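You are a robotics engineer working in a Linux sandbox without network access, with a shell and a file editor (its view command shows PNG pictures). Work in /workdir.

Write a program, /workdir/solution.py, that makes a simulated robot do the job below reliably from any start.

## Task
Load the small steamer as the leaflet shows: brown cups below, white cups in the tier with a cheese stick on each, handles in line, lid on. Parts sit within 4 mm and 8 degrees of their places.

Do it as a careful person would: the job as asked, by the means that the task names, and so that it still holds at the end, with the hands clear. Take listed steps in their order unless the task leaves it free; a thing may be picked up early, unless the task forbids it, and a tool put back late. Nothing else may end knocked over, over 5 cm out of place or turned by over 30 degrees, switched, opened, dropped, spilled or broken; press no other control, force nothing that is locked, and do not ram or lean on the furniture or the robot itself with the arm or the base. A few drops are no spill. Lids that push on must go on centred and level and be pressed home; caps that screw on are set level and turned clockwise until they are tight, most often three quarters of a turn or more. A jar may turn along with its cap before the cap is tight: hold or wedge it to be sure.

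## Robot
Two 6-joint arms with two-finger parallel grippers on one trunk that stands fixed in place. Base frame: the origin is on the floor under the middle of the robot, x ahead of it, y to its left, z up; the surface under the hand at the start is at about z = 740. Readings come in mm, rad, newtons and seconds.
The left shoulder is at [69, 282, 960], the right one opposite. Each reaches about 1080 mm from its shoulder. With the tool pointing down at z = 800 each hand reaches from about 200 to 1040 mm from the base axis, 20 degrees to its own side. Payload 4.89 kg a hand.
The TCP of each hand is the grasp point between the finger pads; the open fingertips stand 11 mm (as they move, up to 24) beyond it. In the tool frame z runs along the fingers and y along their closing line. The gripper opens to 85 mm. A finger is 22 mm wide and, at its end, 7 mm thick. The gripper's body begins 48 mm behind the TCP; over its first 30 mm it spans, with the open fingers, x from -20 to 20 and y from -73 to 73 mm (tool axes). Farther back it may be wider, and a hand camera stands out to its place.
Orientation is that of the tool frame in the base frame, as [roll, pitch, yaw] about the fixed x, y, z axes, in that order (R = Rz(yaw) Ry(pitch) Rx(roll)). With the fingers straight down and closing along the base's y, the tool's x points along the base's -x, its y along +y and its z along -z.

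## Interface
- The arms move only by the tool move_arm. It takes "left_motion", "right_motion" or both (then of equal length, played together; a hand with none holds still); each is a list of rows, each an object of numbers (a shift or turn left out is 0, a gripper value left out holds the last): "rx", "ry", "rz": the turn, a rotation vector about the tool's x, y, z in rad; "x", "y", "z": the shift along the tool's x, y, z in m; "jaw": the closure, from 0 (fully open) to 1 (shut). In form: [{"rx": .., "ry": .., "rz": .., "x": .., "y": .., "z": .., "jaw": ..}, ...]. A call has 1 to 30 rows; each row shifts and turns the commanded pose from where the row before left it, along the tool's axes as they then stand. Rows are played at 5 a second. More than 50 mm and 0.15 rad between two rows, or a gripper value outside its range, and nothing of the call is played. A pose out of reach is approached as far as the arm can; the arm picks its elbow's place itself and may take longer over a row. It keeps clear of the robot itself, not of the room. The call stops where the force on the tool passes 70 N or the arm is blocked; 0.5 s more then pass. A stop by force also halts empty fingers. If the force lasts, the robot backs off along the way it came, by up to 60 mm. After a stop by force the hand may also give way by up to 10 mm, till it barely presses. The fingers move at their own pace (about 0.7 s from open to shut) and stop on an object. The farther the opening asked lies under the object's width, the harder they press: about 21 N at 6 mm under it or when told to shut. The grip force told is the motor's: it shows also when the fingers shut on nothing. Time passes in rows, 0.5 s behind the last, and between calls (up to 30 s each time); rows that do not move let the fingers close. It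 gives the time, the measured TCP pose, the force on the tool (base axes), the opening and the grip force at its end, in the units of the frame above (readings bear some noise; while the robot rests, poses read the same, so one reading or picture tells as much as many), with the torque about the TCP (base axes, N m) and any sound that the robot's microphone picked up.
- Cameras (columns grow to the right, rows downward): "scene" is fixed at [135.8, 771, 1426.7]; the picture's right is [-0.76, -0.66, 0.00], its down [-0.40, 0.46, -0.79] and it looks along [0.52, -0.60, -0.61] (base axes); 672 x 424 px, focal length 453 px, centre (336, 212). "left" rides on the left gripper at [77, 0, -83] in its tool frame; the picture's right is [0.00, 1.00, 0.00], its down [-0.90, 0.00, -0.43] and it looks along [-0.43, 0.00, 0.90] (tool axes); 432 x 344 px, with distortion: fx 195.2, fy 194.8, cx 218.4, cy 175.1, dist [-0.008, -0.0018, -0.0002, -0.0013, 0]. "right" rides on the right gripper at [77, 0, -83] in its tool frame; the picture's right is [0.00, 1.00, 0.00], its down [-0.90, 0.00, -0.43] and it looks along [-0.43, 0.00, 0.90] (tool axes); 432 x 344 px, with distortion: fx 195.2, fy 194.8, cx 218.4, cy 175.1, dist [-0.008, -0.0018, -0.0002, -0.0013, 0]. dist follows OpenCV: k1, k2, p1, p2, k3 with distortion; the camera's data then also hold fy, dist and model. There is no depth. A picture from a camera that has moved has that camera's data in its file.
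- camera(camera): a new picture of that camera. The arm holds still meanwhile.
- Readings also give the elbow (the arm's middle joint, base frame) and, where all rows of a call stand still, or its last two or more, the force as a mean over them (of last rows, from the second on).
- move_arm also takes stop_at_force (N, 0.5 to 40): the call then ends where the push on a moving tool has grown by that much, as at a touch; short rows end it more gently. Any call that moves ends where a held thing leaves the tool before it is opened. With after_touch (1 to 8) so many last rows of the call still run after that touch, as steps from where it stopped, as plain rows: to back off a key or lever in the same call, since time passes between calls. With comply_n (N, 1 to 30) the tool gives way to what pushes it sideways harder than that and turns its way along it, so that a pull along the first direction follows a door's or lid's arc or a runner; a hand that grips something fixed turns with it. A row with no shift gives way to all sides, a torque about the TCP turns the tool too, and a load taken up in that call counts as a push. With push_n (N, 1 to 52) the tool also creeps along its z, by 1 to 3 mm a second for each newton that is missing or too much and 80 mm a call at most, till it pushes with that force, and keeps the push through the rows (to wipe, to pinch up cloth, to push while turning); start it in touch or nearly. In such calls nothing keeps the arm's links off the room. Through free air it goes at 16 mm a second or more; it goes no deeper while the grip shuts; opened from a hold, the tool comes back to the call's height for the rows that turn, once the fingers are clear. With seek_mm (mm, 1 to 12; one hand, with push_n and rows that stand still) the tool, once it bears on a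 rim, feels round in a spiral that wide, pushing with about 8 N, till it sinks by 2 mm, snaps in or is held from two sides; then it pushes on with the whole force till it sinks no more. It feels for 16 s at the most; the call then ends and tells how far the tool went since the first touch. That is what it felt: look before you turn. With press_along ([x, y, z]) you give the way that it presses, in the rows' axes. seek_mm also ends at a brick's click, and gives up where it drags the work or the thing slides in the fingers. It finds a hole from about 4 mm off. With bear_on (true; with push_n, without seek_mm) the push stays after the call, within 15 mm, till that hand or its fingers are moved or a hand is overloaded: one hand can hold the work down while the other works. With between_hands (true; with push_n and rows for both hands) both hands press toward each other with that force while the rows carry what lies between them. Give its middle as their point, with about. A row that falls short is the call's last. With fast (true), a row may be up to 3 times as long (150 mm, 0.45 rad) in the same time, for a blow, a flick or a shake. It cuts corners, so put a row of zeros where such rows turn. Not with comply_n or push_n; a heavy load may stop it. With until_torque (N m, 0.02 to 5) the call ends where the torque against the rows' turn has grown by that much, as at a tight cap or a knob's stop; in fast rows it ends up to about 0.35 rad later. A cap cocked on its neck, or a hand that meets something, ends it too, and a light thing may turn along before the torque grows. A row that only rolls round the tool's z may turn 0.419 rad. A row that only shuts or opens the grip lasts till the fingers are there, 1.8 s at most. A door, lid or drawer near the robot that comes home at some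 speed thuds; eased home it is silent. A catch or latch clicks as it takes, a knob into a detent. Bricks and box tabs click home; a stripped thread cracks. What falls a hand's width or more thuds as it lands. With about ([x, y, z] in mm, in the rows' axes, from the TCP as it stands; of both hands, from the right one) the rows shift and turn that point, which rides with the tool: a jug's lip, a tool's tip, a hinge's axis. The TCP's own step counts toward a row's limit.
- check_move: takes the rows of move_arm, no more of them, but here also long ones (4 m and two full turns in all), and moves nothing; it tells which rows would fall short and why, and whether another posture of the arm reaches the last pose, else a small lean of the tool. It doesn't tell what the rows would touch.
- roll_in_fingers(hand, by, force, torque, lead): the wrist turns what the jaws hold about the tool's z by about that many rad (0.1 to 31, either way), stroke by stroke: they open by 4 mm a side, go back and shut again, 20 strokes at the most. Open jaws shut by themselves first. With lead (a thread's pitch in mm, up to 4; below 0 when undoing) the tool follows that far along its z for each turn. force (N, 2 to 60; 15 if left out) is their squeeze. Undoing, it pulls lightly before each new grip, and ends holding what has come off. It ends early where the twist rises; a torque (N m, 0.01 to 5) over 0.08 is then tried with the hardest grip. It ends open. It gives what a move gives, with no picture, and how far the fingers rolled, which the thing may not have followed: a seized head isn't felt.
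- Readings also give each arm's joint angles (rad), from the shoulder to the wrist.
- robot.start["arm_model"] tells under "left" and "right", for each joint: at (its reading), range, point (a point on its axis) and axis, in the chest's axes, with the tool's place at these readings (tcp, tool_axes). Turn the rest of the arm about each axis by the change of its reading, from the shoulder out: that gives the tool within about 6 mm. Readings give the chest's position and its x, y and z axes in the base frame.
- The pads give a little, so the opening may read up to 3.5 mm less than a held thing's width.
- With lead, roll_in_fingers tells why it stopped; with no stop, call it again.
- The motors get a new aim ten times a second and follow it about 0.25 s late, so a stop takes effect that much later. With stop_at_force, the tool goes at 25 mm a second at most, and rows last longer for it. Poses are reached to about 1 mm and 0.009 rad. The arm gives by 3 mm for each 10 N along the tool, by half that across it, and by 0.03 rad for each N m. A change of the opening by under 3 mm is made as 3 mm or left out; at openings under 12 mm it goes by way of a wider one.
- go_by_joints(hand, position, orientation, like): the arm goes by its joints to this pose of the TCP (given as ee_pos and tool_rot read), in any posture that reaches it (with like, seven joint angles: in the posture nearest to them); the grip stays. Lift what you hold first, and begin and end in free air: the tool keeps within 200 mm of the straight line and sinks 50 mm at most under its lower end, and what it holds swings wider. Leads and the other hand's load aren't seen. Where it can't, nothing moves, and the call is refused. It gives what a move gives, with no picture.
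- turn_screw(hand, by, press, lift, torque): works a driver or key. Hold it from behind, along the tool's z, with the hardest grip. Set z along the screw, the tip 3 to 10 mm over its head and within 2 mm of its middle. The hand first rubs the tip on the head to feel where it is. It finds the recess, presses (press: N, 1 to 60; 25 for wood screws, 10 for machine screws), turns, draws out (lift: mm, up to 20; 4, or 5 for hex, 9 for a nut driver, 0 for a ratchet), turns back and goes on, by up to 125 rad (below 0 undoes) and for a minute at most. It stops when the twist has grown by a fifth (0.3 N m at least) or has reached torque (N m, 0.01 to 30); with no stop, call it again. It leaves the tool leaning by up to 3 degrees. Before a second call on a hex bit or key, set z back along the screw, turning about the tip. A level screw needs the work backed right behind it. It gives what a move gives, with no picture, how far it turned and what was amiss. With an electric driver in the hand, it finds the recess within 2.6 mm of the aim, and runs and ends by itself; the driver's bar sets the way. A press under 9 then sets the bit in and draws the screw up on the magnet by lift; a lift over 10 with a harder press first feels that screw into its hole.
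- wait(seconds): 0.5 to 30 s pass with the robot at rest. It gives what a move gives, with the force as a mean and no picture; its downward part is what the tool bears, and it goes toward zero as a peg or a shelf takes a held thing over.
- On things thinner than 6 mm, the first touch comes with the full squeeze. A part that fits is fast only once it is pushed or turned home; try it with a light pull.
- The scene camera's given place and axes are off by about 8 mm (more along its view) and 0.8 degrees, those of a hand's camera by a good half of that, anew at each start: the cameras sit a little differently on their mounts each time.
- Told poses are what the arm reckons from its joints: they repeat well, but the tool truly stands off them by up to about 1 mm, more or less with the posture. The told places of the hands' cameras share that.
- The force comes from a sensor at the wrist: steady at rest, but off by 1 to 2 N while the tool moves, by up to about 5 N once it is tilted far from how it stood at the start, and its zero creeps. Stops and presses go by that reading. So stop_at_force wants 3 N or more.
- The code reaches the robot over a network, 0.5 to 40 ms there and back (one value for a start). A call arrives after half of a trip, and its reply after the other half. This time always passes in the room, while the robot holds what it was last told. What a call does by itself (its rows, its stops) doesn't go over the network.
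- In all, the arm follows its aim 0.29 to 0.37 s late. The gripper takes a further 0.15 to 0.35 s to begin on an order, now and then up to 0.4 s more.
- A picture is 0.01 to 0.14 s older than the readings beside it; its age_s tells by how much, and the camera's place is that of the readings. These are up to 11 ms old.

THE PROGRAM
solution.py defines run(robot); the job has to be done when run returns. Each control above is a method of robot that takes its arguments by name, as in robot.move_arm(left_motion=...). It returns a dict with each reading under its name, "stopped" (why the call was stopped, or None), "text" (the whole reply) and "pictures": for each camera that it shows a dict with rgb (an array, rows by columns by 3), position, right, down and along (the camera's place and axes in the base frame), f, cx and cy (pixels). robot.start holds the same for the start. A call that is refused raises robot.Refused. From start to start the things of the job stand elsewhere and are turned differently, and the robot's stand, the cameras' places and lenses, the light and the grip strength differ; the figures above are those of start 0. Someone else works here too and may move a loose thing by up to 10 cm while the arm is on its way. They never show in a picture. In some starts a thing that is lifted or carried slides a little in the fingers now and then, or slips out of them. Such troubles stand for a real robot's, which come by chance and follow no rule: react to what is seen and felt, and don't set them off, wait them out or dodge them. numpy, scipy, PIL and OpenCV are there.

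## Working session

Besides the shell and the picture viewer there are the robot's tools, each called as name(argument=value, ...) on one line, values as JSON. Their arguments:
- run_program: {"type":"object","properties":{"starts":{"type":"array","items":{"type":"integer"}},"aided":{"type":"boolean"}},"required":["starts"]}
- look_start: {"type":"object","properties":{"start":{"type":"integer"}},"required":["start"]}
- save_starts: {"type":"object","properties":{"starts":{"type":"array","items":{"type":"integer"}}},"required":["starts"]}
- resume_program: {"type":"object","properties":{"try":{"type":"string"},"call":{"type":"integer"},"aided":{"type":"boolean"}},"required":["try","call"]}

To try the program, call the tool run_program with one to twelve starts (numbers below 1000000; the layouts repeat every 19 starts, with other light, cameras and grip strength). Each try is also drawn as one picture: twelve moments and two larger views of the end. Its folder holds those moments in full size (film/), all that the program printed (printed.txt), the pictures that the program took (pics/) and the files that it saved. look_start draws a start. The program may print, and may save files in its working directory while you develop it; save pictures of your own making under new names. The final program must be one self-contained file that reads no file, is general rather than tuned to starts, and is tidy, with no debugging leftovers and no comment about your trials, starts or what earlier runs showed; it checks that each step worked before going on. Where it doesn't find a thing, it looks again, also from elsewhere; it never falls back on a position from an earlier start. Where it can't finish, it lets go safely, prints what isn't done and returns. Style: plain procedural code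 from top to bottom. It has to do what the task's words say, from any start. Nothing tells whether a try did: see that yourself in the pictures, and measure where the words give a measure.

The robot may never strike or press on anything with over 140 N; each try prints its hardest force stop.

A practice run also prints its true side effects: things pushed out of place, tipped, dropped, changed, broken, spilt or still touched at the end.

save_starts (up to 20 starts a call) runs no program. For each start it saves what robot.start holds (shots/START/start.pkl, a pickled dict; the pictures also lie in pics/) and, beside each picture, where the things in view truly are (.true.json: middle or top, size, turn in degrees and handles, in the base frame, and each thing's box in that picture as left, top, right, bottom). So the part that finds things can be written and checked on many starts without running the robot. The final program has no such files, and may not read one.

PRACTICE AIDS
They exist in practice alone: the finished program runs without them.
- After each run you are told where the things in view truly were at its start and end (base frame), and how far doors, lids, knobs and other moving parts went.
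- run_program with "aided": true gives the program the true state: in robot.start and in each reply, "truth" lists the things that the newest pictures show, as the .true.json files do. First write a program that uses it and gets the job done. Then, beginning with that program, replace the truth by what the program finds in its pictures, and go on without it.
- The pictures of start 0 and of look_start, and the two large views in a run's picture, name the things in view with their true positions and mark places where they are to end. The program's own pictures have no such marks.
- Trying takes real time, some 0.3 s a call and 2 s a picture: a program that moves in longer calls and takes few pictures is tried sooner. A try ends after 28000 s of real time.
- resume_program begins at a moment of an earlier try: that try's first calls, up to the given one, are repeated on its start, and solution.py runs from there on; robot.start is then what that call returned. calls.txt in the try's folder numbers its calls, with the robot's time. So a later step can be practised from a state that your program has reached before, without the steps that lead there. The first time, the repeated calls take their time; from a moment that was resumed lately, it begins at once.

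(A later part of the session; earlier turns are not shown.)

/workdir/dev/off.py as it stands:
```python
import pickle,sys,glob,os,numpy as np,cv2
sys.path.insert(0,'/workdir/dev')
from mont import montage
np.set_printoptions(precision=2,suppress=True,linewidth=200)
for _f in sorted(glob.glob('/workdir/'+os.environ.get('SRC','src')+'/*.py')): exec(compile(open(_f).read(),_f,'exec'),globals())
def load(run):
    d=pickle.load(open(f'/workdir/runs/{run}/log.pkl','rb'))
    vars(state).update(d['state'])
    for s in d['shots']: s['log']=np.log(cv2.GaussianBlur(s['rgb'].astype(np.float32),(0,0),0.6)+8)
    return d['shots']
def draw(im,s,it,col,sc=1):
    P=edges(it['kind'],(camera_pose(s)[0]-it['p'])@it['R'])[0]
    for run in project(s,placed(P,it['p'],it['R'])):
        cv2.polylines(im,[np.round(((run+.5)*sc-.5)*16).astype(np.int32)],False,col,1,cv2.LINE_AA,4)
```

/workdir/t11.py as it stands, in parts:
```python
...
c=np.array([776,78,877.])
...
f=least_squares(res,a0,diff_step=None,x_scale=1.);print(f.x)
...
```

```bash
cd /workdir && cp clean_035.py solution.py && python3 ok.py 036; grep -c "did not go down" runs/02[2-9]*/trace.txt runs/03[0-6]*/trace.txt | grep -v ":0"; echo; grep -n "TROUBLE" -B8 runs/036_start100/trace.txt | cut -c1-200; echo; awk '{printf "%s:%s:%s ", $1,$2,$4}' runs/035_start108/calls.txt | tr ' ' '\n' | sed -n 236,275p | tr '\n' ' '
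```

```text
036_start100 tier 1.0 z900 yaw+0.0 t0 | lid 1.4 z978 t0 | brown n5 2.2 z837-837 t0 | white n4 1.4 z886-886 t0 | stick n4 1.4 z901-901 t180 yaw1.0
036_start101 tier 2.0 z900 yaw+0.0 t0 | lid 1.4 z978 t0 | brown n5 2.2 z837-837 t0 | white n4 1.0 z886-886 t0 | stick n4 1.0 z901-901 t0 yaw1.0
036_start108 tier 1.0 z900 yaw+0.0 t0 | lid 1.0 z978 t0 | brown n5 1.4 z837-837 t0 | white n4 1.4 z886-886 t0 | stick n4 2.2 z901-901 t0 yaw1.0
036_start109 tier 1.4 z900 yaw+0.0 t0 | lid 1.4 z978 t0 | brown n5 2.1 z837-837 t0 | white n4 1.4 z886-886 t0 | stick n4 1.0 z901-901 t0 yaw0.0
runs/023_start22/trace.txt:1
runs/029_start30/trace.txt:1
runs/030_start41/trace.txt:1
runs/030_start42/trace.txt:1
runs/034_start3/trace.txt:1

199-[414 s81 812]       stick [688.7 -10.9 896.2] [0.85, 1.0] err[0.7 0.1 0.7] yaw-0 tilt 0/0 GOAL d[0.2 0.1 0. ] yaw-0.1
200-[416 s82 815]   meas True [-0.1  0.3  0.1] err[-0.1  0.3  0.7] yaw-0 tilt 0/0 [21, 21, 21]
201-[416 s82 815]   insp tier [747.9 -10.7 871.3] 0 err[-0.1  0.3  0.7] yaw-0 tilt 0/0 GOAL d[ 0.5 -0.2 -0.2] yaw-0.2
202-[416 s82 815] PICK right lid [ 838.5 -285.4  752. ] handicap 0.0 tilt 0 w 33.0
203-[419 s83 823]   meas True [0.5 1.1 0. ] err[0.  0.7 0.5] tilt 0/0 [np.float64(0.43), np.float32(0.99)]
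204-[419 s83 823]   item [0.5 1.1 0. ] lid [ 839.  -284.3  752. ] 0 err[0.  0.7 0.5] tilt 0/0 
205-[422 s83 828]   jaw 20.0 -> 33.9 40.3 N z 865.6 F [1.0, -0.5, 0.6]
206-[423 s83 828]   STOP row 3 (right hand): the held thing left the  [839.0, -284.4, 899.9] [-0.3, -1.0, -0.2] 19.9
207:[424 s83 830] TROUBLE the lid has slipped out

236:493.1:move_arm 237:494.3:move_arm 238:495.8:move_arm 239:498.6:move_arm 240:499.6:move_arm 241:499.6:camera 242:500.6:move_arm 243:504.3:move_arm 244:505.6:move_arm 245:506.9:move_arm 246:508.5:move_arm 247:509.5:move_arm 248:509.5:camera 249:511.1:move_arm 250:516.0:move_arm 251:520.1:move_arm 252:520.1:camera 253:526.2:move_arm 254:526.2:camera 255:534.4:move_arm 256:539.3:move_arm 257:540.1:move_arm 258:540.1:camera 259:541.7:move_arm 260:545.7:move_arm 261:547.8:move_arm 262:549.6:move_arm 263:550.7:move_arm 264:553.9:move_arm 265:553.9:camera 266:554.9:move_arm 267:558.6:move_arm 268:560.1:move_arm 269:561.8:move_arm 270:563.2:move_arm 271:564.2:move_arm 272:564.2:camera 273:571.1:move_arm 274:572.0:move_arm 275:572.0:camera 
```

```bash
cd /workdir && python3 - <<'EOF'
import glob, pickle
for st in (108,101):
    pics=[f.split('/')[-1][:-4] for f in sorted(glob.glob(f'runs/035_start{st}/pics/*_[lr]*.png')) if not f.split('/')[-1].startswith('000')]
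    calls=[l.split() for l in open(f'runs/035_start{st}/calls.txt') if l[0].isdigit()]
    cams=[c for c in calls if c[3]=='camera']
    print(st,len(pics),len(cams)); print([(p,c[0]) for p,c in zip(pics,cams) if 200<int(p[:3])<375])
L=pickle.load(open('runs/036_start100/log.pkl','rb'))
for i in (0,10,14,15,16,17,18,19,20,21):
    print(i,[(t['centre'],t['tilt']) for t in (L['shots'][i]['truth'] or []) if 'stick' in t['name'] and t['tilt']>5])
EOF
for r in 023_start22 029_start30 030_start41 030_start42; do echo == $r; grep -n "did not go down" -B7 runs/$r/trace.txt | cut -c1-200; done
```

```text
108 92 92
[('205_right', '172'), ('210_left', '176'), ('217_left', '183'), ('225_left', '190'), ('228_left', '193'), ('236_left', '200'), ('243_left', '207'), ('247_left', '210'), ('254_left', '217'), ('262_left', '224'), ('265_left', '227'), ('272_left', '234'), ('280_left', '241'), ('287_left', '248'), ('292_right', '252'), ('294_right', '254'), ('298_left', '258'), ('306_left', '265'), ('313_left', '272'), ('316_left', '275'), ('324_left', '282'), ('331_left', '289'), ('336_right', '293'), ('343_right', '300'), ('350_right', '307'), ('352_right', '309'), ('357_left', '313'), ('364_left', '320'), ('371_left', '327')]
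101 101 101
[('203_right', '171'), ('206_right', '174'), ('214_right', '181'), ('222_right', '188'), ('226_right', '192'), ('234_right', '199'), ('242_right', '207'), ('249_right', '213'), ('252_right', '216'), ('255_left', '219'), ('260_right', '223'), ('267_right', '230'), ('275_right', '237'), ('278_right', '240'), ('285_right', '247'), ('293_right', '254'), ('296_right', '257'), ('304_right', '264'), ('311_right', '271'), ('314_right', '274'), ('322_right', '281'), ('330_right', '289'), ('333_right', '292'), ('342_right', '300'), ('350_right', '308'), ('352_right', '310'), ('360_right', '317'), ('367_right', '324'), ('370_left', '327')]
0 [([484.0, 91.0, 745.0], 180)]
10 [([484.0, 91.0, 745.0], 180)]
14 [([484.0, 91.0, 745.0], 180)]
15 [([484.0, 91.0, 745.0], 180)]
16 [([484.0, 91.0, 745.0], 180)]
17 [([484.0, 91.0, 745.0], 180)]
18 [([484.0, 91.0, 745.0], 180)]
19 [([484.0, 91.0, 745.0], 180)]
20 [([484.0, 91.0, 745.0], 180)]
21 [([484.0, 91.0, 745.0], 180)]
== 023_start22
104-[266 s58 615]   jaw 41.1 -> 48.8 32.4 N z 788.5 F [-0.1, 0.7, 0.8]
105-[270 s59 622]   load [ 1.6 -0.6 -7.9] [ 1.9 -4.4  0. ] white cup [895.8 -26.4 964.6] [0.56, 0.73] err[-0.6 -1.4  7.6] tilt 5/0
106-[270 s59 622]   meas True [-0.2  0.3  1. ] err[ 0.2 -0.6  1.1] yaw+0 tilt 0/0 [8, 7, 7]
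107-[272 s60 623]   load [-0.  0.  0.] [-0. -0. -0.] white cup [898.2 -24.7 955.9] [0.68, 0.65] err[-0.9 -2.7  7.9] tilt 0/5
108-[272 s60 623]   meas True [ 0.1 -0.4  0.3] err[ 0.3 -1.1  1.4] yaw+0 tilt 0/0 [7, 7, 7]
109-[274 s60 628]   LOWER 1 calls; over enough 0.0 step 45.0
110-[275 s60 629]   LOWER 1 calls; over enough 6.5 step 1.0
111:[276 s60 631] TROUBLE the white cup did not go down into its place
== 029_start30
115-[259 s56 527]   item [ 0.1 -0.1  0. ] white cup [ 609.1 -281.8  752. ] [0.54, 0.69] err[ 0.1  0.2 -0. ] tilt 0/0 
116-[262 s56 536]   jaw 41.1 -> 48.1 37.7 N z 795.5 F [-0.4, -0.4, 0.0]
117-[266 s57 542]   load [ 0. -0. -0.] [ 0. -0. -0.] white cup [879.4 -51.7 955.1] [0.63, 0.64] err[ 0.5 -0.7  1.1] tilt 0/1
118-[266 s57 542]   meas True [-0.1  0.1  1.4] err[ 0.4 -0.3  0.3] yaw-1 tilt 0/0 [11, 12, 10]
119-[268 s57 543]   STOP row 2 (right hand): the force on the tool ch [878.4, -52.6, 939.4] [-0.7, -0.4, 1.2] 48.1
120-[269 s57 547]   STOP row 1 (right hand): the force on the tool ch [878.4, -52.5, 939.4] [-0.3, 0.1, 1.3] 48.1
121-[269 s57 548]   LOWER 2 calls; over enough 17.6 step 45.0
122:[270 s57 549] TROUBLE the white cup did not go down into its place
== 030_start41
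107-[233 s52 492]   jaw 41.1 -> 48.8 21.3 N z 788.8 F [0.0, -0.3, 1.2]
108-[237 s53 499]   load [ 1.5 -0.3 -7.3] [ 0.3 -4.6  0. ] white cup [896.  -21.7 962.8] [0.48, 0.66] err[-0.5 -1.7  6.8] tilt 4/0
109-[237 s53 499]   meas False [0. 0. 0.] err[-0.2  0.3 -0.5] yaw-0 tilt 0/0 [8, 6, 6]
110-[239 s54 500]   load [ 0. -0. -0.] [ 0. -0. -0.] white cup [898.1 -21.5 955.8] [0.63, 0.64] err[-0.8 -1.5  5.8] tilt 0/5
111-[239 s54 500]   meas True [ 0.5 -1.7 -0.3] err[ 0.3 -1.4 -0.8] yaw+0 tilt 0/0 [10, 9, 9]
112-[241 s54 505]   LOWER 1 calls; over enough 0.5 step 45.0
113-[242 s54 506]   LOWER 1 calls; over enough 6.5 step 1.0
114:[243 s54 507] TROUBLE the white cup did not go down into its place
== 030_start42
99-[228 s50 462]   jaw 41.1 -> 49.5 25.6 N z 787.8 F [0.8, 0.5, 1.2]
100-[232 s51 468]   load [ 3.  -4.2 -4. ] [11.5 -0.8 -0. ] white cup [873.4  18.3 961.1] [0.59, 0.82] err[1.9 0.3 4.9] tilt 9/1
101-[232 s51 468]   meas False [0. 0. 0.] err[-0.1  0.3  0.3] yaw+0 tilt 0/0 [0, 3, 0]
102-[234 s52 470]   load [ 0. -0. -0.] [ 0.  0. -0.] white cup [870.7  18.9 956.1] [0.7, 0.68] err[2.6 0.9 4.1] tilt 0/10
103-[234 s52 470]   meas False [0. 0. 0.] err[-0.1  0.3  0.3] yaw+0 tilt 0/0 [0, 4, 0]
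104-[236 s52 474]   LOWER 1 calls; over enough 1.0 step 45.0
105-[237 s52 476]   LOWER 1 calls; over enough 7.5 step 1.0
106:[238 s52 477] TROUBLE the white cup did not go down into its place
```

```bash
cd /workdir && sed -n 232,241p runs/035_start108/calls.txt; cat > solution.py <<'EOF'
def run(robot):
    s = robot.start
    print(s.get('stopped'), {k: s[k] for k in s if k.startswith('left_') and 'joint' not in k})
    r = robot.camera(camera='left')
    for t in r.get('truth', []):
        if 'white' in t['name'] or 'tier' in t['name']:
            print(t['name'], t['centre'], t['tilt'])
EOF
```

```text
232 484.9 s move_arm
233 488.1 s move_arm
234 488.1 s camera
235 489.3 s move_arm
236 493.1 s move_arm
237 494.3 s move_arm
238 495.8 s move_arm
239 498.6 s move_arm
240 499.6 s move_arm
241 499.6 s camera
```

resume_program(try="runs/035_start108", call=237, aided=true)

```text
start 108: the program ran to its end; ended at 494 s after 1 calls; force stops 0; side effects: white cup is still touched; picture: runs/037_start108/film.png
truly, at the start (base frame, mm): small steamer pot middle [869.0, 80.0, 814.0], turned -90.0 degrees; small steamer tier middle [872.0, 395.0, 785.0], turned -68.0 degrees; small steamer lid middle [873.0, -225.0, 806.0], turned -90.0 degrees; brown batter cup middle [644.0, 325.0, 767.0], turned -90.0 degrees; white batter cup middle [623.0, 47.0, 767.0], turned -83.0 degrees; cheese stick middle [720.0, 143.0, 757.0], turned 163.0 degrees; brown batter cup middle [644.0, 405.0, 767.0], turned -90.0 degrees; white batter cup middle [634.0, -249.0, 767.0], turned 33.0 degrees; cheese stick middle [685.0, 278.0, 757.0], turned -81.0 degrees; brown batter cup middle [623.0, 488.0, 767.0], turned -115.0 degrees; white batter cup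 middle [645.0, -325.0, 767.0], turned -90.0 degrees; cheese stick middle [660.0, -88.0, 757.0], turned 118.0 degrees; brown batter cup middle [722.0, 325.0, 767.0], turned -90.0 degrees; white batter cup middle [723.0, -165.0, 767.0], turned -90.0 degrees; cheese stick middle [669.0, -14.0, 757.0], turned 90.0 degrees; brown batter cup middle [722.0, 405.0, 767.0], turned -90.0 degrees
truly, at the end (base frame, mm): small steamer pot middle [869.0, 80.0, 814.0], turned -90.0 degrees; small steamer tier middle [871.0, 81.0, 900.0], turned -90.0 degrees; small steamer lid middle [873.0, -225.0, 806.0], turned -90.0 degrees; white batter cup middle [923.0, 112.0, 886.0], turned -90.0 degrees; cheese stick middle [720.0, 143.0, 757.0], turned 163.0 degrees; brown batter cup middle [819.0, 109.0, 837.0], turned -60.0 degrees; white batter cup middle [924.0, 51.0, 886.0], turned 100.0 degrees; cheese stick middle [685.0, 278.0, 757.0], turned -81.0 degrees; white batter cup middle [872.0, 20.0, 888.0], turned -138.0 degrees; cheese stick middle [660.0, -88.0, 757.0], turned 118.0 degrees; white batter cup middle [870.0, 140.0, 886.0], turned -105.0 degrees; cheese stick middle [669.0, -14.0, 757.0], turned 90.0 degrees; brown batter cup middle [817.0, 50.0, 837.0], turned -143.0 degrees; white batter cup middle [723.0, -245.0, 767.0], turned -90.0 degrees; cheese stick middle [630.0, -45.0, 757.0], turned -100.0 degrees; white batter cup middle [723.0, -325.0, 767.0], turned -90.0 degrees
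stopped in row 4 (left hand): the force on the tool changed by as much as was asked; the commanded pose now lies on the row's line, as far along as the tool got {'left_ee_pos': [870.8, 26.1, 909.1], 'left_tool_rot': [-2.995, -0.621, -1.962], 'left_ft_force': [1.0, 0.6, 2.5], 'left_moment': [0.1, 0.01, -0.19], 'left_opening': 48.0, 'left_grip_force': 21.6, 'left_elbow': [427.1, 362.0, 1167.1]}
small steamer tier [871.0, 81.0, 900.0] 0
white batter cup [923.0, 112.0, 886.0] 0
white batter cup [924.0, 51.0, 886.0] 0
white batter cup [872.0, 20.0, 888.0] 7
white batter cup [870.0, 140.0, 886.0] 0
```

```bash
cd /workdir && cp solution.py probe.py && cp clean_035.py solution.py; ls runs | tail -3
```

```text
036_start108
036_start109
037_start108
```

```bash
cd /workdir && cmp solution.py clean_035.py && echo same
```

```text
same
```

run_program(starts=[110,111,112,113,114,115,116,117,118,119,120,122])

```text
start 110: the program ran to its end; ended at 778 s after 410 calls; force stops 0; side effects: none; picture: runs/038_start110/film.png
truly, at the start (base frame, mm): small steamer pot middle [876.0, 128.0, 814.0], turned -90.0 degrees; small steamer tier middle [879.0, 443.0, 785.0], turned -68.0 degrees; small steamer lid middle [879.0, -177.0, 806.0], turned -90.0 degrees; brown batter cup middle [651.0, 373.0, 767.0], turned -90.0 degrees; white batter cup middle [634.0, -129.0, 767.0], turned 78.0 degrees; cheese stick middle [661.0, 169.0, 757.0], turned 67.0 degrees; brown batter cup middle [651.0, 453.0, 767.0], turned -90.0 degrees; white batter cup middle [651.0, -197.0, 767.0], turned -90.0 degrees; cheese stick middle [664.0, 305.0, 757.0], turned -87.0 degrees; brown batter cup middle [613.0, 557.0, 767.0], turned 127.0 degrees; white batter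 cup middle [651.0, -277.0, 767.0], turned -90.0 degrees; cheese stick middle [725.0, 38.0, 757.0], turned 129.0 degrees; brown batter cup middle [729.0, 373.0, 767.0], turned -90.0 degrees; white batter cup middle [651.0, 82.0, 767.0], turned -160.0 degrees; cheese stick middle [647.0, -4.0, 757.0], turned 174.0 degrees; brown batter cup middle [729.0, 453.0, 767.0], turned -90.0 degrees
truly, at the end (base frame, mm): small steamer pot middle [876.0, 128.0, 814.0], turned -90.0 degrees; small steamer tier middle [877.0, 128.0, 900.0], turned -90.0 degrees; small steamer lid middle [877.0, 127.0, 978.0], turned -90.0 degrees; white batter cup middle [930.0, 98.0, 886.0], turned 137.0 degrees; white batter cup middle [877.0, 189.0, 886.0], turned -113.0 degrees; cheese stick middle [929.0, 158.0, 901.0], turned -150.0 degrees; white batter cup middle [876.0, 67.0, 886.0], turned -68.0 degrees; white batter cup middle [929.0, 159.0, 886.0], turned -167.0 degrees; cheese stick middle [930.0, 99.0, 901.0], turned 150.0 degrees; white batter cup middle [824.0, 159.0, 886.0], turned 89.0 degrees; cheese stick middle [825.0, 97.0, 901.0], turned -150.0 degrees; white batter cup middle [825.0, 98.0, 886.0], turned -45.0 degrees; cheese stick middle [876.0, 68.0, 901.0], turned -90.0 degrees; purple puto pack middle [796.0, -585.0, 762.0], turned 3.0 degrees; white puto pack middle [796.0, -680.0, 762.0], turned -2.0 degrees

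start 111: the program ran to its end; ended at 924 s after 468 calls; force stops 0; side effects: none; picture: runs/038_start111/film.png
truly, at the start (base frame, mm): small steamer pot middle [876.0, 28.0, 814.0], turned -90.0 degrees; small steamer tier middle [879.0, 343.0, 785.0], turned -68.0 degrees; small steamer lid middle [879.0, -277.0, 806.0], turned -90.0 degrees; brown batter cup middle [666.0, 251.0, 767.0], turned -2.0 degrees; white batter cup middle [706.0, -44.0, 767.0], turned 130.0 degrees; cheese stick middle [665.0, 187.0, 757.0], turned -83.0 degrees; brown batter cup middle [651.0, 353.0, 767.0], turned -90.0 degrees; white batter cup middle [615.0, -98.0, 767.0], turned 16.0 degrees; cheese stick middle [732.0, 100.0, 757.0], turned -108.0 degrees; brown batter cup middle [642.0, 442.0, 767.0], turned -85.0 degrees; white batter cup middle [651.0, -377.0, 767.0], turned -90.0 degrees; cheese stick middle [621.0, -167.0, 757.0], turned 155.0 degrees; brown batter cup middle [729.0, 273.0, 767.0], turned -90.0 degrees; white batter cup middle [724.0, -188.0, 767.0], turned 13.0 degrees; cheese stick middle [615.0, 26.0, 757.0], turned 73.0 degrees; brown batter cup middle [729.0, 353.0, 767.0], turned -90.0 degrees
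truly, at the end (base frame, mm): small steamer pot middle [876.0, 28.0, 814.0], turned -90.0 degrees; small steamer tier middle [875.0, 29.0, 900.0], turned -90.0 degrees; small steamer lid middle [875.0, 30.0, 978.0], turned -96.0 degrees; purple puto pack middle [796.0, -685.0, 762.0], turned 3.0 degrees

start 112: the program ran to its end; ended at 847 s after 429 calls; force stops 0; side effects: none; picture: runs/038_start112/film.png
truly, at the start (base frame, mm): small steamer pot middle [876.0, -72.0, 814.0], turned -90.0 degrees; small steamer tier middle [879.0, 243.0, 785.0], turned -68.0 degrees; small steamer lid middle [970.0, -352.0, 806.0], turned 95.0 degrees; brown batter cup middle [651.0, 173.0, 767.0], turned -90.0 degrees; white batter cup middle [718.0, -240.0, 767.0], turned 42.0 degrees; cheese stick middle [673.0, 53.0, 757.0], turned -86.0 degrees; brown batter cup middle [623.0, 265.0, 767.0], turned -21.0 degrees; white batter cup middle [618.0, -401.0, 767.0], turned 55.0 degrees; cheese stick middle [673.0, 3.0, 757.0], turned -96.0 degrees; brown batter cup middle [634.0, 352.0, 767.0], turned -155.0 degrees; white batter cup middle [651.0, -477.0, 767.0], turned -90.0 degrees; cheese stick middle [727.0, -90.0, 757.0], turned 140.0 degrees; brown batter cup middle [671.0, 104.0, 767.0], turned -106.0 degrees; white batter cup middle [616.0, -251.0, 767.0], turned 91.0 degrees; cheese stick middle [632.0, -35.0, 757.0], turned 4.0 degrees; brown batter cup middle [729.0, 253.0, 767.0], turned -90.0 degrees
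truly, at the end (base frame, mm): small steamer pot middle [876.0, -72.0, 814.0], turned -90.0 degrees; small steamer tier middle [877.0, -72.0, 900.0], turned -90.0 degrees; small steamer lid middle [877.0, -72.0, 978.0], turned 117.0 degrees; white batter cup middle [929.0, -42.0, 886.0], turned 73.0 degrees; white batter cup middle [877.0, -12.0, 886.0], turned 62.0 degrees; white batter cup middle [824.0, -42.0, 886.0], turned -30.0 degrees; white batter cup middle [929.0, -102.0, 886.0], turned 91.0 degrees; cheese stick middle [928.0, -42.0, 901.0], turned 30.0 degrees; white batter cup middle [877.0, -132.0, 886.0], turned -75.0 degrees; cheese stick middle [929.0, -102.0, 901.0], turned -30.0 degrees; white batter cup middle [825.0, -102.0, 886.0], turned -30.0 degrees
Trouble: the brown cup is not where it was.
Trouble: the right hand has no way to [ 647. -477.  874.].

start 113: the program ran to its end; ended at 788 s after 411 calls; force stops 0; side effects: none; picture: runs/038_start113/film.png
truly, at the start (base frame, mm): small steamer pot middle [876.0, 78.0, 814.0], turned -90.0 degrees; small steamer tier middle [879.0, 393.0, 785.0], turned -68.0 degrees; small steamer lid middle [879.0, -227.0, 806.0], turned -90.0 degrees; brown batter cup middle [651.0, 323.0, 767.0], turned -90.0 degrees; white batter cup middle [620.0, -193.0, 767.0], turned -177.0 degrees; cheese stick middle [674.0, 245.0, 757.0], turned -15.0 degrees; brown batter cup middle [619.0, 399.0, 767.0], turned -48.0 degrees; white batter cup middle [722.0, -170.0, 767.0], turned -54.0 degrees; cheese stick middle [723.0, 165.0, 757.0], turned -39.0 degrees; brown batter cup middle [619.0, 491.0, 767.0], turned 70.0 degrees; white batter cup middle [712.0, -84.0,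 767.0], turned 40.0 degrees; cheese stick middle [625.0, 4.0, 757.0], turned 133.0 degrees; brown batter cup middle [729.0, 323.0, 767.0], turned -90.0 degrees; white batter cup middle [723.0, 40.0, 767.0], turned -88.0 degrees; cheese stick middle [613.0, 91.0, 757.0], turned 160.0 degrees; brown batter cup middle [729.0, 403.0, 767.0], turned -90.0 degrees
truly, at the end (base frame, mm): small steamer pot middle [876.0, 78.0, 814.0], turned -90.0 degrees; small steamer tier middle [877.0, 78.0, 900.0], turned -89.0 degrees; small steamer lid middle [877.0, 77.0, 978.0], turned -75.0 degrees; white batter cup middle [930.0, 49.0, 886.0], turned -109.0 degrees; cheese stick middle [930.0, 49.0, 901.0], turned -30.0 degrees; brown batter cup middle [928.0, 46.0, 837.0], turned -101.0 degrees; white batter cup middle [826.0, 108.0, 886.0], turned 179.0 degrees; cheese stick middle [826.0, 48.0, 901.0], turned -150.0 degrees; white batter cup middle [877.0, 139.0, 886.0], turned 34.0 degrees; cheese stick middle [878.0, 19.0, 901.0], turned 90.0 degrees; white batter cup middle [930.0, 109.0, 886.0], turned -96.0 degrees; cheese stick middle [828.0, 108.0, 901.0], turned 150.0 degrees; white batter cup middle [877.0, 18.0, 886.0], turned 65.0 degrees; cheese stick middle [930.0, 109.0, 901.0], turned 30.0 degrees; white batter cup middle [826.0, 49.0, 886.0], turned -66.0 degrees; cheese stick middle [878.0, 138.0, 901.0], turned 90.0 degrees

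start 114: the program ran to its end; ended at 755 s after 403 calls; force stops 0; side effects: none; picture: runs/038_start114/film.png
truly, at the start (base frame, mm): small steamer pot middle [776.0, 78.0, 814.0], turned -90.0 degrees; small steamer tier middle [779.0, 393.0, 785.0], turned -68.0 degrees; small steamer lid middle [779.0, -227.0, 806.0], turned -90.0 degrees; brown batter cup middle [551.0, 323.0, 767.0], turned -90.0 degrees; white batter cup middle [554.0, -128.0, 767.0], turned -50.0 degrees; cheese stick middle [553.0, 200.0, 757.0], turned -11.0 degrees; brown batter cup middle [531.0, 422.0, 767.0], turned -95.0 degrees; white batter cup middle [516.0, -242.0, 767.0], turned 36.0 degrees; cheese stick middle [618.0, 147.0, 757.0], turned -2.0 degrees; brown batter cup middle [515.0, 507.0, 767.0], turned -131.0 degrees; white batter cup middle [522.0, -331.0, 767.0], turned -92.0 degrees; cheese stick middle [533.0, 112.0, 757.0], turned -27.0 degrees; brown batter cup middle [629.0, 323.0, 767.0], turned -90.0 degrees; white batter cup middle [627.0, -107.0, 767.0], turned 85.0 degrees; cheese stick middle [515.0, 198.0, 757.0], turned -102.0 degrees; brown batter cup middle [629.0, 403.0, 767.0], turned -90.0 degrees
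truly, at the end (base frame, mm): small steamer pot middle [776.0, 78.0, 814.0], turned -90.0 degrees; small steamer tier middle [776.0, 78.0, 900.0], turned -90.0 degrees; small steamer lid middle [776.0, 78.0, 978.0], turned -52.0 degrees; purple puto pack middle [696.0, -635.0, 762.0], turned 3.0 degrees; white puto pack middle [696.0, -730.0, 762.0], turned -2.0 degrees

start 115: the program ran to its end; ended at 808 s after 411 calls; force stops 0; side effects: none; picture: runs/038_start115/film.png
truly, at the start (base frame, mm): small steamer pot middle [876.0, 78.0, 814.0], turned -90.0 degrees; small steamer tier middle [879.0, 393.0, 785.0], turned -68.0 degrees; small steamer lid middle [879.0, -227.0, 806.0], turned -90.0 degrees; brown batter cup middle [655.0, 304.0, 767.0], turned -78.0 degrees; white batter cup middle [618.0, -105.0, 767.0], turned 154.0 degrees; cheese stick middle [734.0, 127.0, 757.0], turned -43.0 degrees; brown batter cup middle [623.0, 390.0, 767.0], turned -25.0 degrees; white batter cup middle [651.0, -247.0, 767.0], turned -90.0 degrees; cheese stick middle [734.0, 182.0, 757.0], turned -157.0 degrees; brown batter cup middle [651.0, 483.0, 767.0], turned -90.0 degrees; white batter cup middle [651.0, -327.0, 767.0], turned -90.0 degrees; cheese stick middle [671.0, -46.0, 757.0], turned 160.0 degrees; brown batter cup middle [729.0, 323.0, 767.0], turned -90.0 degrees; white batter cup middle [729.0, -167.0, 767.0], turned -90.0 degrees; cheese stick middle [676.0, 2.0, 757.0], turned -136.0 degrees; brown batter cup middle [729.0, 403.0, 767.0], turned -90.0 degrees
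truly, at the end (base frame, mm): small steamer pot middle [876.0, 78.0, 814.0], turned -90.0 degrees; small steamer tier middle [875.0, 79.0, 900.0], turned -91.0 degrees; small steamer lid middle [874.0, 78.0, 978.0], turned -138.0 degrees; purple puto pack middle [796.0, -635.0, 762.0], turned 3.0 degrees; white puto pack middle [796.0, -730.0, 762.0], turned -2.0 degrees

start 116: the program ran to its end; ended at 772 s after 406 calls; force stops 0; side effects: none; picture: runs/038_start116/film.png
truly, at the start (base frame, mm): small steamer pot middle [873.0, -62.0, 814.0], turned -91.0 degrees; small steamer tier middle [879.0, 252.0, 785.0], turned -69.0 degrees; small steamer lid middle [873.0, -368.0, 806.0], turned -91.0 degrees; brown batter cup middle [650.0, 185.0, 767.0], turned -91.0 degrees; white batter cup middle [633.0, -346.0, 767.0], turned 83.0 degrees; cheese stick middle [665.0, -8.0, 757.0], turned -99.0 degrees; brown batter cup middle [651.0, 265.0, 767.0], turned -91.0 degrees; white batter cup middle [649.0, -231.0, 767.0], turned -7.0 degrees; cheese stick middle [669.0, 125.0, 757.0], turned -15.0 degrees; brown batter cup middle [651.0, 345.0, 767.0], turned -91.0 degrees; white batter cup middle [616.0, -477.0, 767.0], turned -145.0 degrees; cheese stick middle [627.0, -24.0, 757.0], turned 148.0 degrees; brown batter cup middle [728.0, 184.0, 767.0], turned -91.0 degrees; white batter cup middle [724.0, -306.0, 767.0], turned -91.0 degrees; cheese stick middle [681.0, -52.0, 757.0], turned 19.0 degrees; brown batter cup middle [729.0, 264.0, 767.0], turned -91.0 degrees
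truly, at the end (base frame, mm): small steamer pot middle [873.0, -62.0, 814.0], turned -91.0 degrees; small steamer tier middle [871.0, -63.0, 900.0], turned -91.0 degrees; small steamer lid middle [870.0, -63.0, 978.0], turned -91.0 degrees; white batter cup middle [872.0, -3.0, 886.0], turned 96.0 degrees; white batter cup middle [923.0, -94.0, 886.0], turned -8.0 degrees; cheese stick middle [923.0, -94.0, 901.0], turned -31.0 degrees; white batter cup middle [924.0, -33.0, 886.0], turned -95.0 degrees; cheese stick middle [923.0, -33.0, 901.0], turned -150.0 degrees; white batter cup middle [819.0, -90.0, 886.0], turned -32.0 degrees; white batter cup middle [820.0, -30.0, 886.0], turned -31.0 degrees; white batter cup middle [870.0, -122.0, 886.0], turned -167.0 degrees

start 117: the program ran to its end; ended at 858 s after 435 calls; force stops 0; side effects: none; picture: runs/038_start117/film.png
truly, at the start (base frame, mm): small steamer pot middle [865.0, -72.0, 814.0], turned 177.0 degrees; small steamer tier middle [779.0, 293.0, 785.0], turned -68.0 degrees; small steamer lid middle [779.0, -327.0, 806.0], turned -90.0 degrees; brown batter cup middle [551.0, 223.0, 767.0], turned -90.0 degrees; white batter cup middle [554.0, -219.0, 767.0], turned -27.0 degrees; cheese stick middle [544.0, 33.0, 757.0], turned -114.0 degrees; brown batter cup middle [515.0, 91.0, 767.0], turned 15.0 degrees; white batter cup middle [529.0, -341.0, 767.0], turned -68.0 degrees; cheese stick middle [610.0, 70.0, 757.0], turned -163.0 degrees; brown batter cup middle [551.0, 383.0, 767.0], turned -90.0 degrees; white batter cup middle [553.0, -446.0, 767.0], turned 95.0 degrees; cheese stick middle [610.0, 1.0, 757.0], turned 169.0 degrees; brown batter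 cup middle [629.0, 223.0, 767.0], turned -90.0 degrees; white batter cup middle [532.0, -92.0, 767.0], turned -26.0 degrees; cheese stick middle [611.0, -92.0, 757.0], turned 77.0 degrees; brown batter cup middle [575.0, 303.0, 767.0], turned 111.0 degrees
truly, at the end (base frame, mm): small steamer pot middle [865.0, -72.0, 814.0], turned 177.0 degrees; small steamer tier middle [866.0, -72.0, 900.0], turned -3.0 degrees; small steamer lid middle [865.0, -73.0, 978.0], turned -86.0 degrees; white batter cup middle [899.0, -22.0, 886.0], turned -83.0 degrees; brown batter cup middle [892.0, -125.0, 837.0], turned 26.0 degrees; white batter cup middle [892.0, -125.0, 886.0], turned -11.0 degrees; white batter cup middle [839.0, -19.0, 886.0], turned 107.0 degrees; cheese stick middle [894.0, -124.0, 901.0], turned 117.0 degrees; white batter cup middle [926.0, -76.0, 886.0], turned -23.0 degrees; cheese stick middle [900.0, -23.0, 901.0], turned 57.0 degrees; white batter cup middle [805.0, -68.0, 886.0], turned -71.0 degrees; white batter cup middle [833.0, -121.0, 886.0], turned -108.0 degrees; cheese stick middle [925.0, -77.0, 901.0], turned -3.0 degrees; purple puto pack middle [696.0, -735.0, 762.0], turned 3.0 degrees
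Trouble: the brown cup is not where it was.

start 118: the program ran to its end; ended at 867 s after 430 calls; force stops 0; side effects: none; picture: runs/038_start118/film.png
truly, at the start (base frame, mm): small steamer pot middle [871.0, 78.0, 814.0], turned -91.0 degrees; small steamer tier middle [880.0, 393.0, 785.0], turned -69.0 degrees; small steamer lid middle [952.0, -203.0, 806.0], turned -179.0 degrees; brown batter cup middle [644.0, 278.0, 767.0], turned -2.0 degrees; white batter cup middle [640.0, -94.0, 767.0], turned -16.0 degrees; cheese stick middle [689.0, 205.0, 757.0], turned -20.0 degrees; brown batter cup middle [626.0, 416.0, 767.0], turned -123.0 degrees; white batter cup middle [639.0, -242.0, 767.0], turned -91.0 degrees; cheese stick middle [647.0, 225.0, 757.0], turned 9.0 degrees; brown batter cup middle [654.0, 488.0, 767.0], turned -91.0 degrees; white batter cup middle [622.0, -333.0, 767.0], turned -132.0 degrees; cheese stick middle [709.0, -55.0, 757.0], turned 65.0 degrees; brown batter cup middle [729.0, 326.0, 767.0], turned -91.0 degrees; white batter cup middle [661.0, -171.0, 767.0], turned 74.0 degrees; cheese stick middle [696.0, -101.0, 757.0], turned -103.0 degrees; brown batter cup middle [730.0, 406.0, 767.0], turned -91.0 degrees
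truly, at the end (base frame, mm): small steamer pot middle [871.0, 78.0, 814.0], turned -91.0 degrees; small steamer tier middle [870.0, 79.0, 900.0], turned -91.0 degrees; small steamer lid middle [871.0, 79.0, 978.0], turned -164.0 degrees; white batter cup middle [818.0, 110.0, 886.0], turned -47.0 degrees; cheese stick middle [872.0, 139.0, 901.0], turned -91.0 degrees; brown batter cup middle [923.0, 47.0, 837.0], turned -177.0 degrees; white batter cup middle [922.0, 47.0, 886.0], turned -25.0 degrees; cheese stick middle [921.0, 48.0, 901.0], turned -31.0 degrees; white batter cup middle [870.0, 18.0, 886.0], turned -124.0 degrees; cheese stick middle [819.0, 110.0, 901.0], turned 149.0 degrees; white batter cup middle [871.0, 139.0, 886.0], turned 66.0 degrees; cheese stick middle [869.0, 18.0, 901.0], turned -91.0 degrees; white batter cup middle [923.0, 108.0, 886.0], turned -63.0 degrees; cheese stick middle [819.0, 50.0, 901.0], turned 29.0 degrees; white batter cup middle [819.0, 50.0, 886.0], turned -112.0 degrees; cheese stick middle [923.0, 109.0, 901.0], turned -151.0 degrees
Trouble: the brown cup is not where it was.

start 119: the program ran to its end; ended at 837 s after 431 calls; force stops 0; side effects: none; picture: runs/038_start119/film.png
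truly, at the start (base frame, mm): small steamer pot middle [747.0, -11.0, 814.0], turned -180.0 degrees; small steamer tier middle [779.0, 293.0, 785.0], turned -68.0 degrees; small steamer lid middle [839.0, -285.0, 806.0], turned 171.0 degrees; brown batter cup middle [549.0, 190.0, 767.0], turned 42.0 degrees; white batter cup middle [517.0, -333.0, 767.0], turned 61.0 degrees; cheese stick middle [573.0, 103.0, 757.0], turned -86.0 degrees; brown batter cup middle [521.0, 290.0, 767.0], turned 130.0 degrees; white batter cup middle [594.0, -181.0, 767.0], turned 156.0 degrees; cheese stick middle [573.0, 53.0, 757.0], turned -96.0 degrees; brown batter cup middle [544.0, 379.0, 767.0], turned -40.0 degrees; white batter cup middle [529.0, -421.0, 767.0], turned 44.0 degrees; cheese stick middle [561.0, -102.0, 757.0], turned -13.0 degrees; brown batter cup middle [629.0, 223.0, 767.0], turned -90.0 degrees; white batter cup middle [649.0, -279.0, 767.0], turned 174.0 degrees; cheese stick middle [484.0, 91.0, 745.0], turned -88.0 degrees; brown batter cup middle [629.0, 303.0, 767.0], turned -90.0 degrees
truly, at the end (base frame, mm): small steamer pot middle [747.0, -11.0, 814.0], turned -180.0 degrees; small steamer tier middle [746.0, -12.0, 900.0], turned 180.0 degrees; small steamer lid middle [748.0, -11.0, 978.0], turned 171.0 degrees; purple puto pack middle [696.0, -735.0, 762.0], turned 3.0 degrees

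start 120: the program ran to its end; ended at 825 s after 431 calls; force stops 0; side effects: none; picture: runs/038_start120/film.png
truly, at the start (base frame, mm): small steamer pot middle [876.0, -22.0, 814.0], turned -90.0 degrees; small steamer tier middle [879.0, 293.0, 785.0], turned -68.0 degrees; small steamer lid middle [936.0, -316.0, 806.0], turned -86.0 degrees; brown batter cup middle [651.0, 223.0, 767.0], turned -90.0 degrees; white batter cup middle [712.0, -181.0, 767.0], turned -135.0 degrees; cheese stick middle [690.0, 147.0, 757.0], turned 65.0 degrees; brown batter cup middle [651.0, 303.0, 767.0], turned -90.0 degrees; white batter cup middle [581.0, -346.0, 761.0], turned 90.0 degrees; cheese stick middle [645.0, 160.0, 757.0], turned -142.0 degrees; brown batter cup middle [651.0, 383.0, 767.0], turned -90.0 degrees; white batter cup middle [665.0, -430.0, 767.0], turned -86.0 degrees; cheese stick middle [732.0, -25.0, 757.0], turned 97.0 degrees; brown batter cup middle [729.0, 223.0, 767.0], turned -90.0 degrees; white batter cup middle [612.0, -142.0, 767.0], turned 132.0 degrees; cheese stick middle [788.0, -324.0, 757.0], turned 108.0 degrees; brown batter cup middle [729.0, 303.0, 767.0], turned -90.0 degrees
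truly, at the end (base frame, mm): small steamer pot middle [876.0, -22.0, 814.0], turned -90.0 degrees; small steamer tier middle [875.0, -23.0, 900.0], turned -90.0 degrees; small steamer lid middle [875.0, -23.0, 978.0], turned -70.0 degrees; white batter cup middle [876.0, 37.0, 886.0], turned -127.0 degrees; cheese stick middle [927.0, 7.0, 901.0], turned 30.0 degrees; white batter cup middle [823.0, 7.0, 886.0], turned -16.0 degrees; white batter cup middle [928.0, 8.0, 886.0], turned -33.0 degrees; brown batter cup middle [928.0, -52.0, 837.0], turned -120.0 degrees; white batter cup middle [928.0, -52.0, 886.0], turned 124.0 degrees; cheese stick middle [927.0, -52.0, 901.0], turned 150.0 degrees; white batter cup middle [825.0, -52.0, 886.0], turned -44.0 degrees; cheese stick middle [876.0, 36.0, 901.0], turned -90.0 degrees; white batter cup middle [875.0, -83.0, 886.0], turned -67.0 degrees; cheese stick middle [876.0, -82.0, 901.0], turned -90.0 degrees; purple puto pack middle [796.0, -735.0, 762.0], turned 3.0 degrees

start 122: the program ran to its end; ended at 823 s after 427 calls; force stops 0; side effects: none; picture: runs/038_start122/film.png
truly, at the start (base frame, mm): small steamer pot middle [776.0, 78.0, 814.0], turned -90.0 degrees; small steamer tier middle [779.0, 393.0, 785.0], turned -68.0 degrees; small steamer lid middle [776.0, -248.0, 806.0], turned -178.0 degrees; brown batter cup middle [551.0, 323.0, 767.0], turned -90.0 degrees; white batter cup middle [515.0, 46.0, 767.0], turned 60.0 degrees; cheese stick middle [561.0, 174.0, 757.0], turned -41.0 degrees; brown batter cup middle [551.0, 403.0, 767.0], turned -90.0 degrees; white batter cup middle [551.0, -247.0, 767.0], turned -90.0 degrees; cheese stick middle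 [555.0, 273.0, 757.0], turned -130.0 degrees; brown batter cup middle [551.0, 483.0, 767.0], turned -90.0 degrees; white batter cup middle [515.0, -51.0, 767.0], turned 47.0 degrees; cheese stick middle [576.0, -26.0, 757.0], turned -118.0 degrees; brown batter cup middle [629.0, 323.0, 767.0], turned -90.0 degrees; white batter cup middle [591.0, -160.0, 767.0], turned 165.0 degrees; cheese stick middle [609.0, 52.0, 757.0], turned 172.0 degrees; brown batter cup middle [629.0, 403.0, 767.0], turned -90.0 degrees
truly, at the end (base frame, mm): small steamer pot middle [776.0, 78.0, 814.0], turned -90.0 degrees; small steamer tier middle [776.0, 77.0, 900.0], turned -90.0 degrees; small steamer lid middle [777.0, 78.0, 978.0], turned -178.0 degrees; white batter cup middle [828.0, 108.0, 886.0], turned 67.0 degrees; cheese stick middle [775.0, 136.0, 901.0], turned -89.0 degrees; white batter cup middle [776.0, 18.0, 886.0], turned -112.0 degrees; cheese stick middle [776.0, 18.0, 901.0], turned -90.0 degrees; white batter cup middle [828.0, 48.0, 886.0], turned 2.0 degrees; cheese stick middle [828.0, 106.0, 901.0], turned -150.0 degrees; brown batter cup middle [829.0, 109.0, 837.0], turned -90.0 degrees; white batter cup middle [776.0, 136.0, 886.0], turned 150.0 degrees; white batter cup middle [724.0, 48.0, 886.0], turned -64.0 degrees; cheese stick middle [725.0, 108.0, 901.0], turned 150.0 degrees; white batter cup middle [724.0, 107.0, 886.0], turned 35.0 degrees; cheese stick middle [828.0, 48.0, 901.0], turned 150.0 degrees; purple puto pack middle [696.0, -635.0, 762.0], turned 3.0 degrees
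Trouble: the stick is not where it was.
```

```bash
cd /workdir && export OMP_NUM_THREADS=1 OPENBLAS_NUM_THREADS=1; A="110:876,128,-90 111:876,28,-90 112:876,-72,-90 113:876,78,-90 114:776,78,-90 115:876,78,-90 116:872,-62,-91 117:865,-72,177 118:871,78,-91 119:747,-11,180 120:876,-22,-90 122:776,78,-90"; rm -f v.png; python3 insp.py 038 $A; python3 meas.py 038 $A
```

```text
110 brown cup max 0.9 mm (19 holes) | white cup max 1.6 mm (20 holes) | stick max 1.5 mm 1.0 deg
111 brown cup max 2.0 mm (19 holes) | white cup max 1.1 mm (20 holes) | stick max 2.0 mm 1.5 deg
112 brown cup max 1.1 mm (22 holes) | white cup max 1.1 mm (19 holes) | stick max 1.4 mm 2.6 deg
113 brown cup max 1.8 mm (21 holes) | white cup max 1.4 mm (19 holes) | stick max 2.7 mm 1.1 deg
114 brown cup max 1.7 mm (22 holes) | white cup max 1.5 mm (21 holes) | stick max 1.1 mm 1.2 deg
115 brown cup max 2.3 mm (19 holes) | white cup max 1.7 mm (20 holes) | stick max 1.3 mm 1.7 deg
116 brown cup max 1.2 mm (19 holes) | white cup max 1.7 mm (18 holes) | stick max 2.1 mm 2.4 deg
117 brown cup max 0.9 mm (21 holes) | white cup max 1.1 mm (20 holes) | stick max 2.4 mm 1.6 deg
118 brown cup max 1.6 mm (21 holes) | white cup max 1.3 mm (21 holes) | stick max 1.5 mm 1.8 deg
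119 brown cup max 1.9 mm (19 holes) | white cup max 1.3 mm (21 holes) | stick max 2.8 mm 1.5 deg
120 brown cup max 1.8 mm (22 holes) | white cup max 1.7 mm (19 holes) | stick max 2.2 mm 1.4 deg
122 brown cup max 1.6 mm (19 holes) | white cup max 1.3 mm (19 holes) | stick max 1.8 mm 1.4 deg
```

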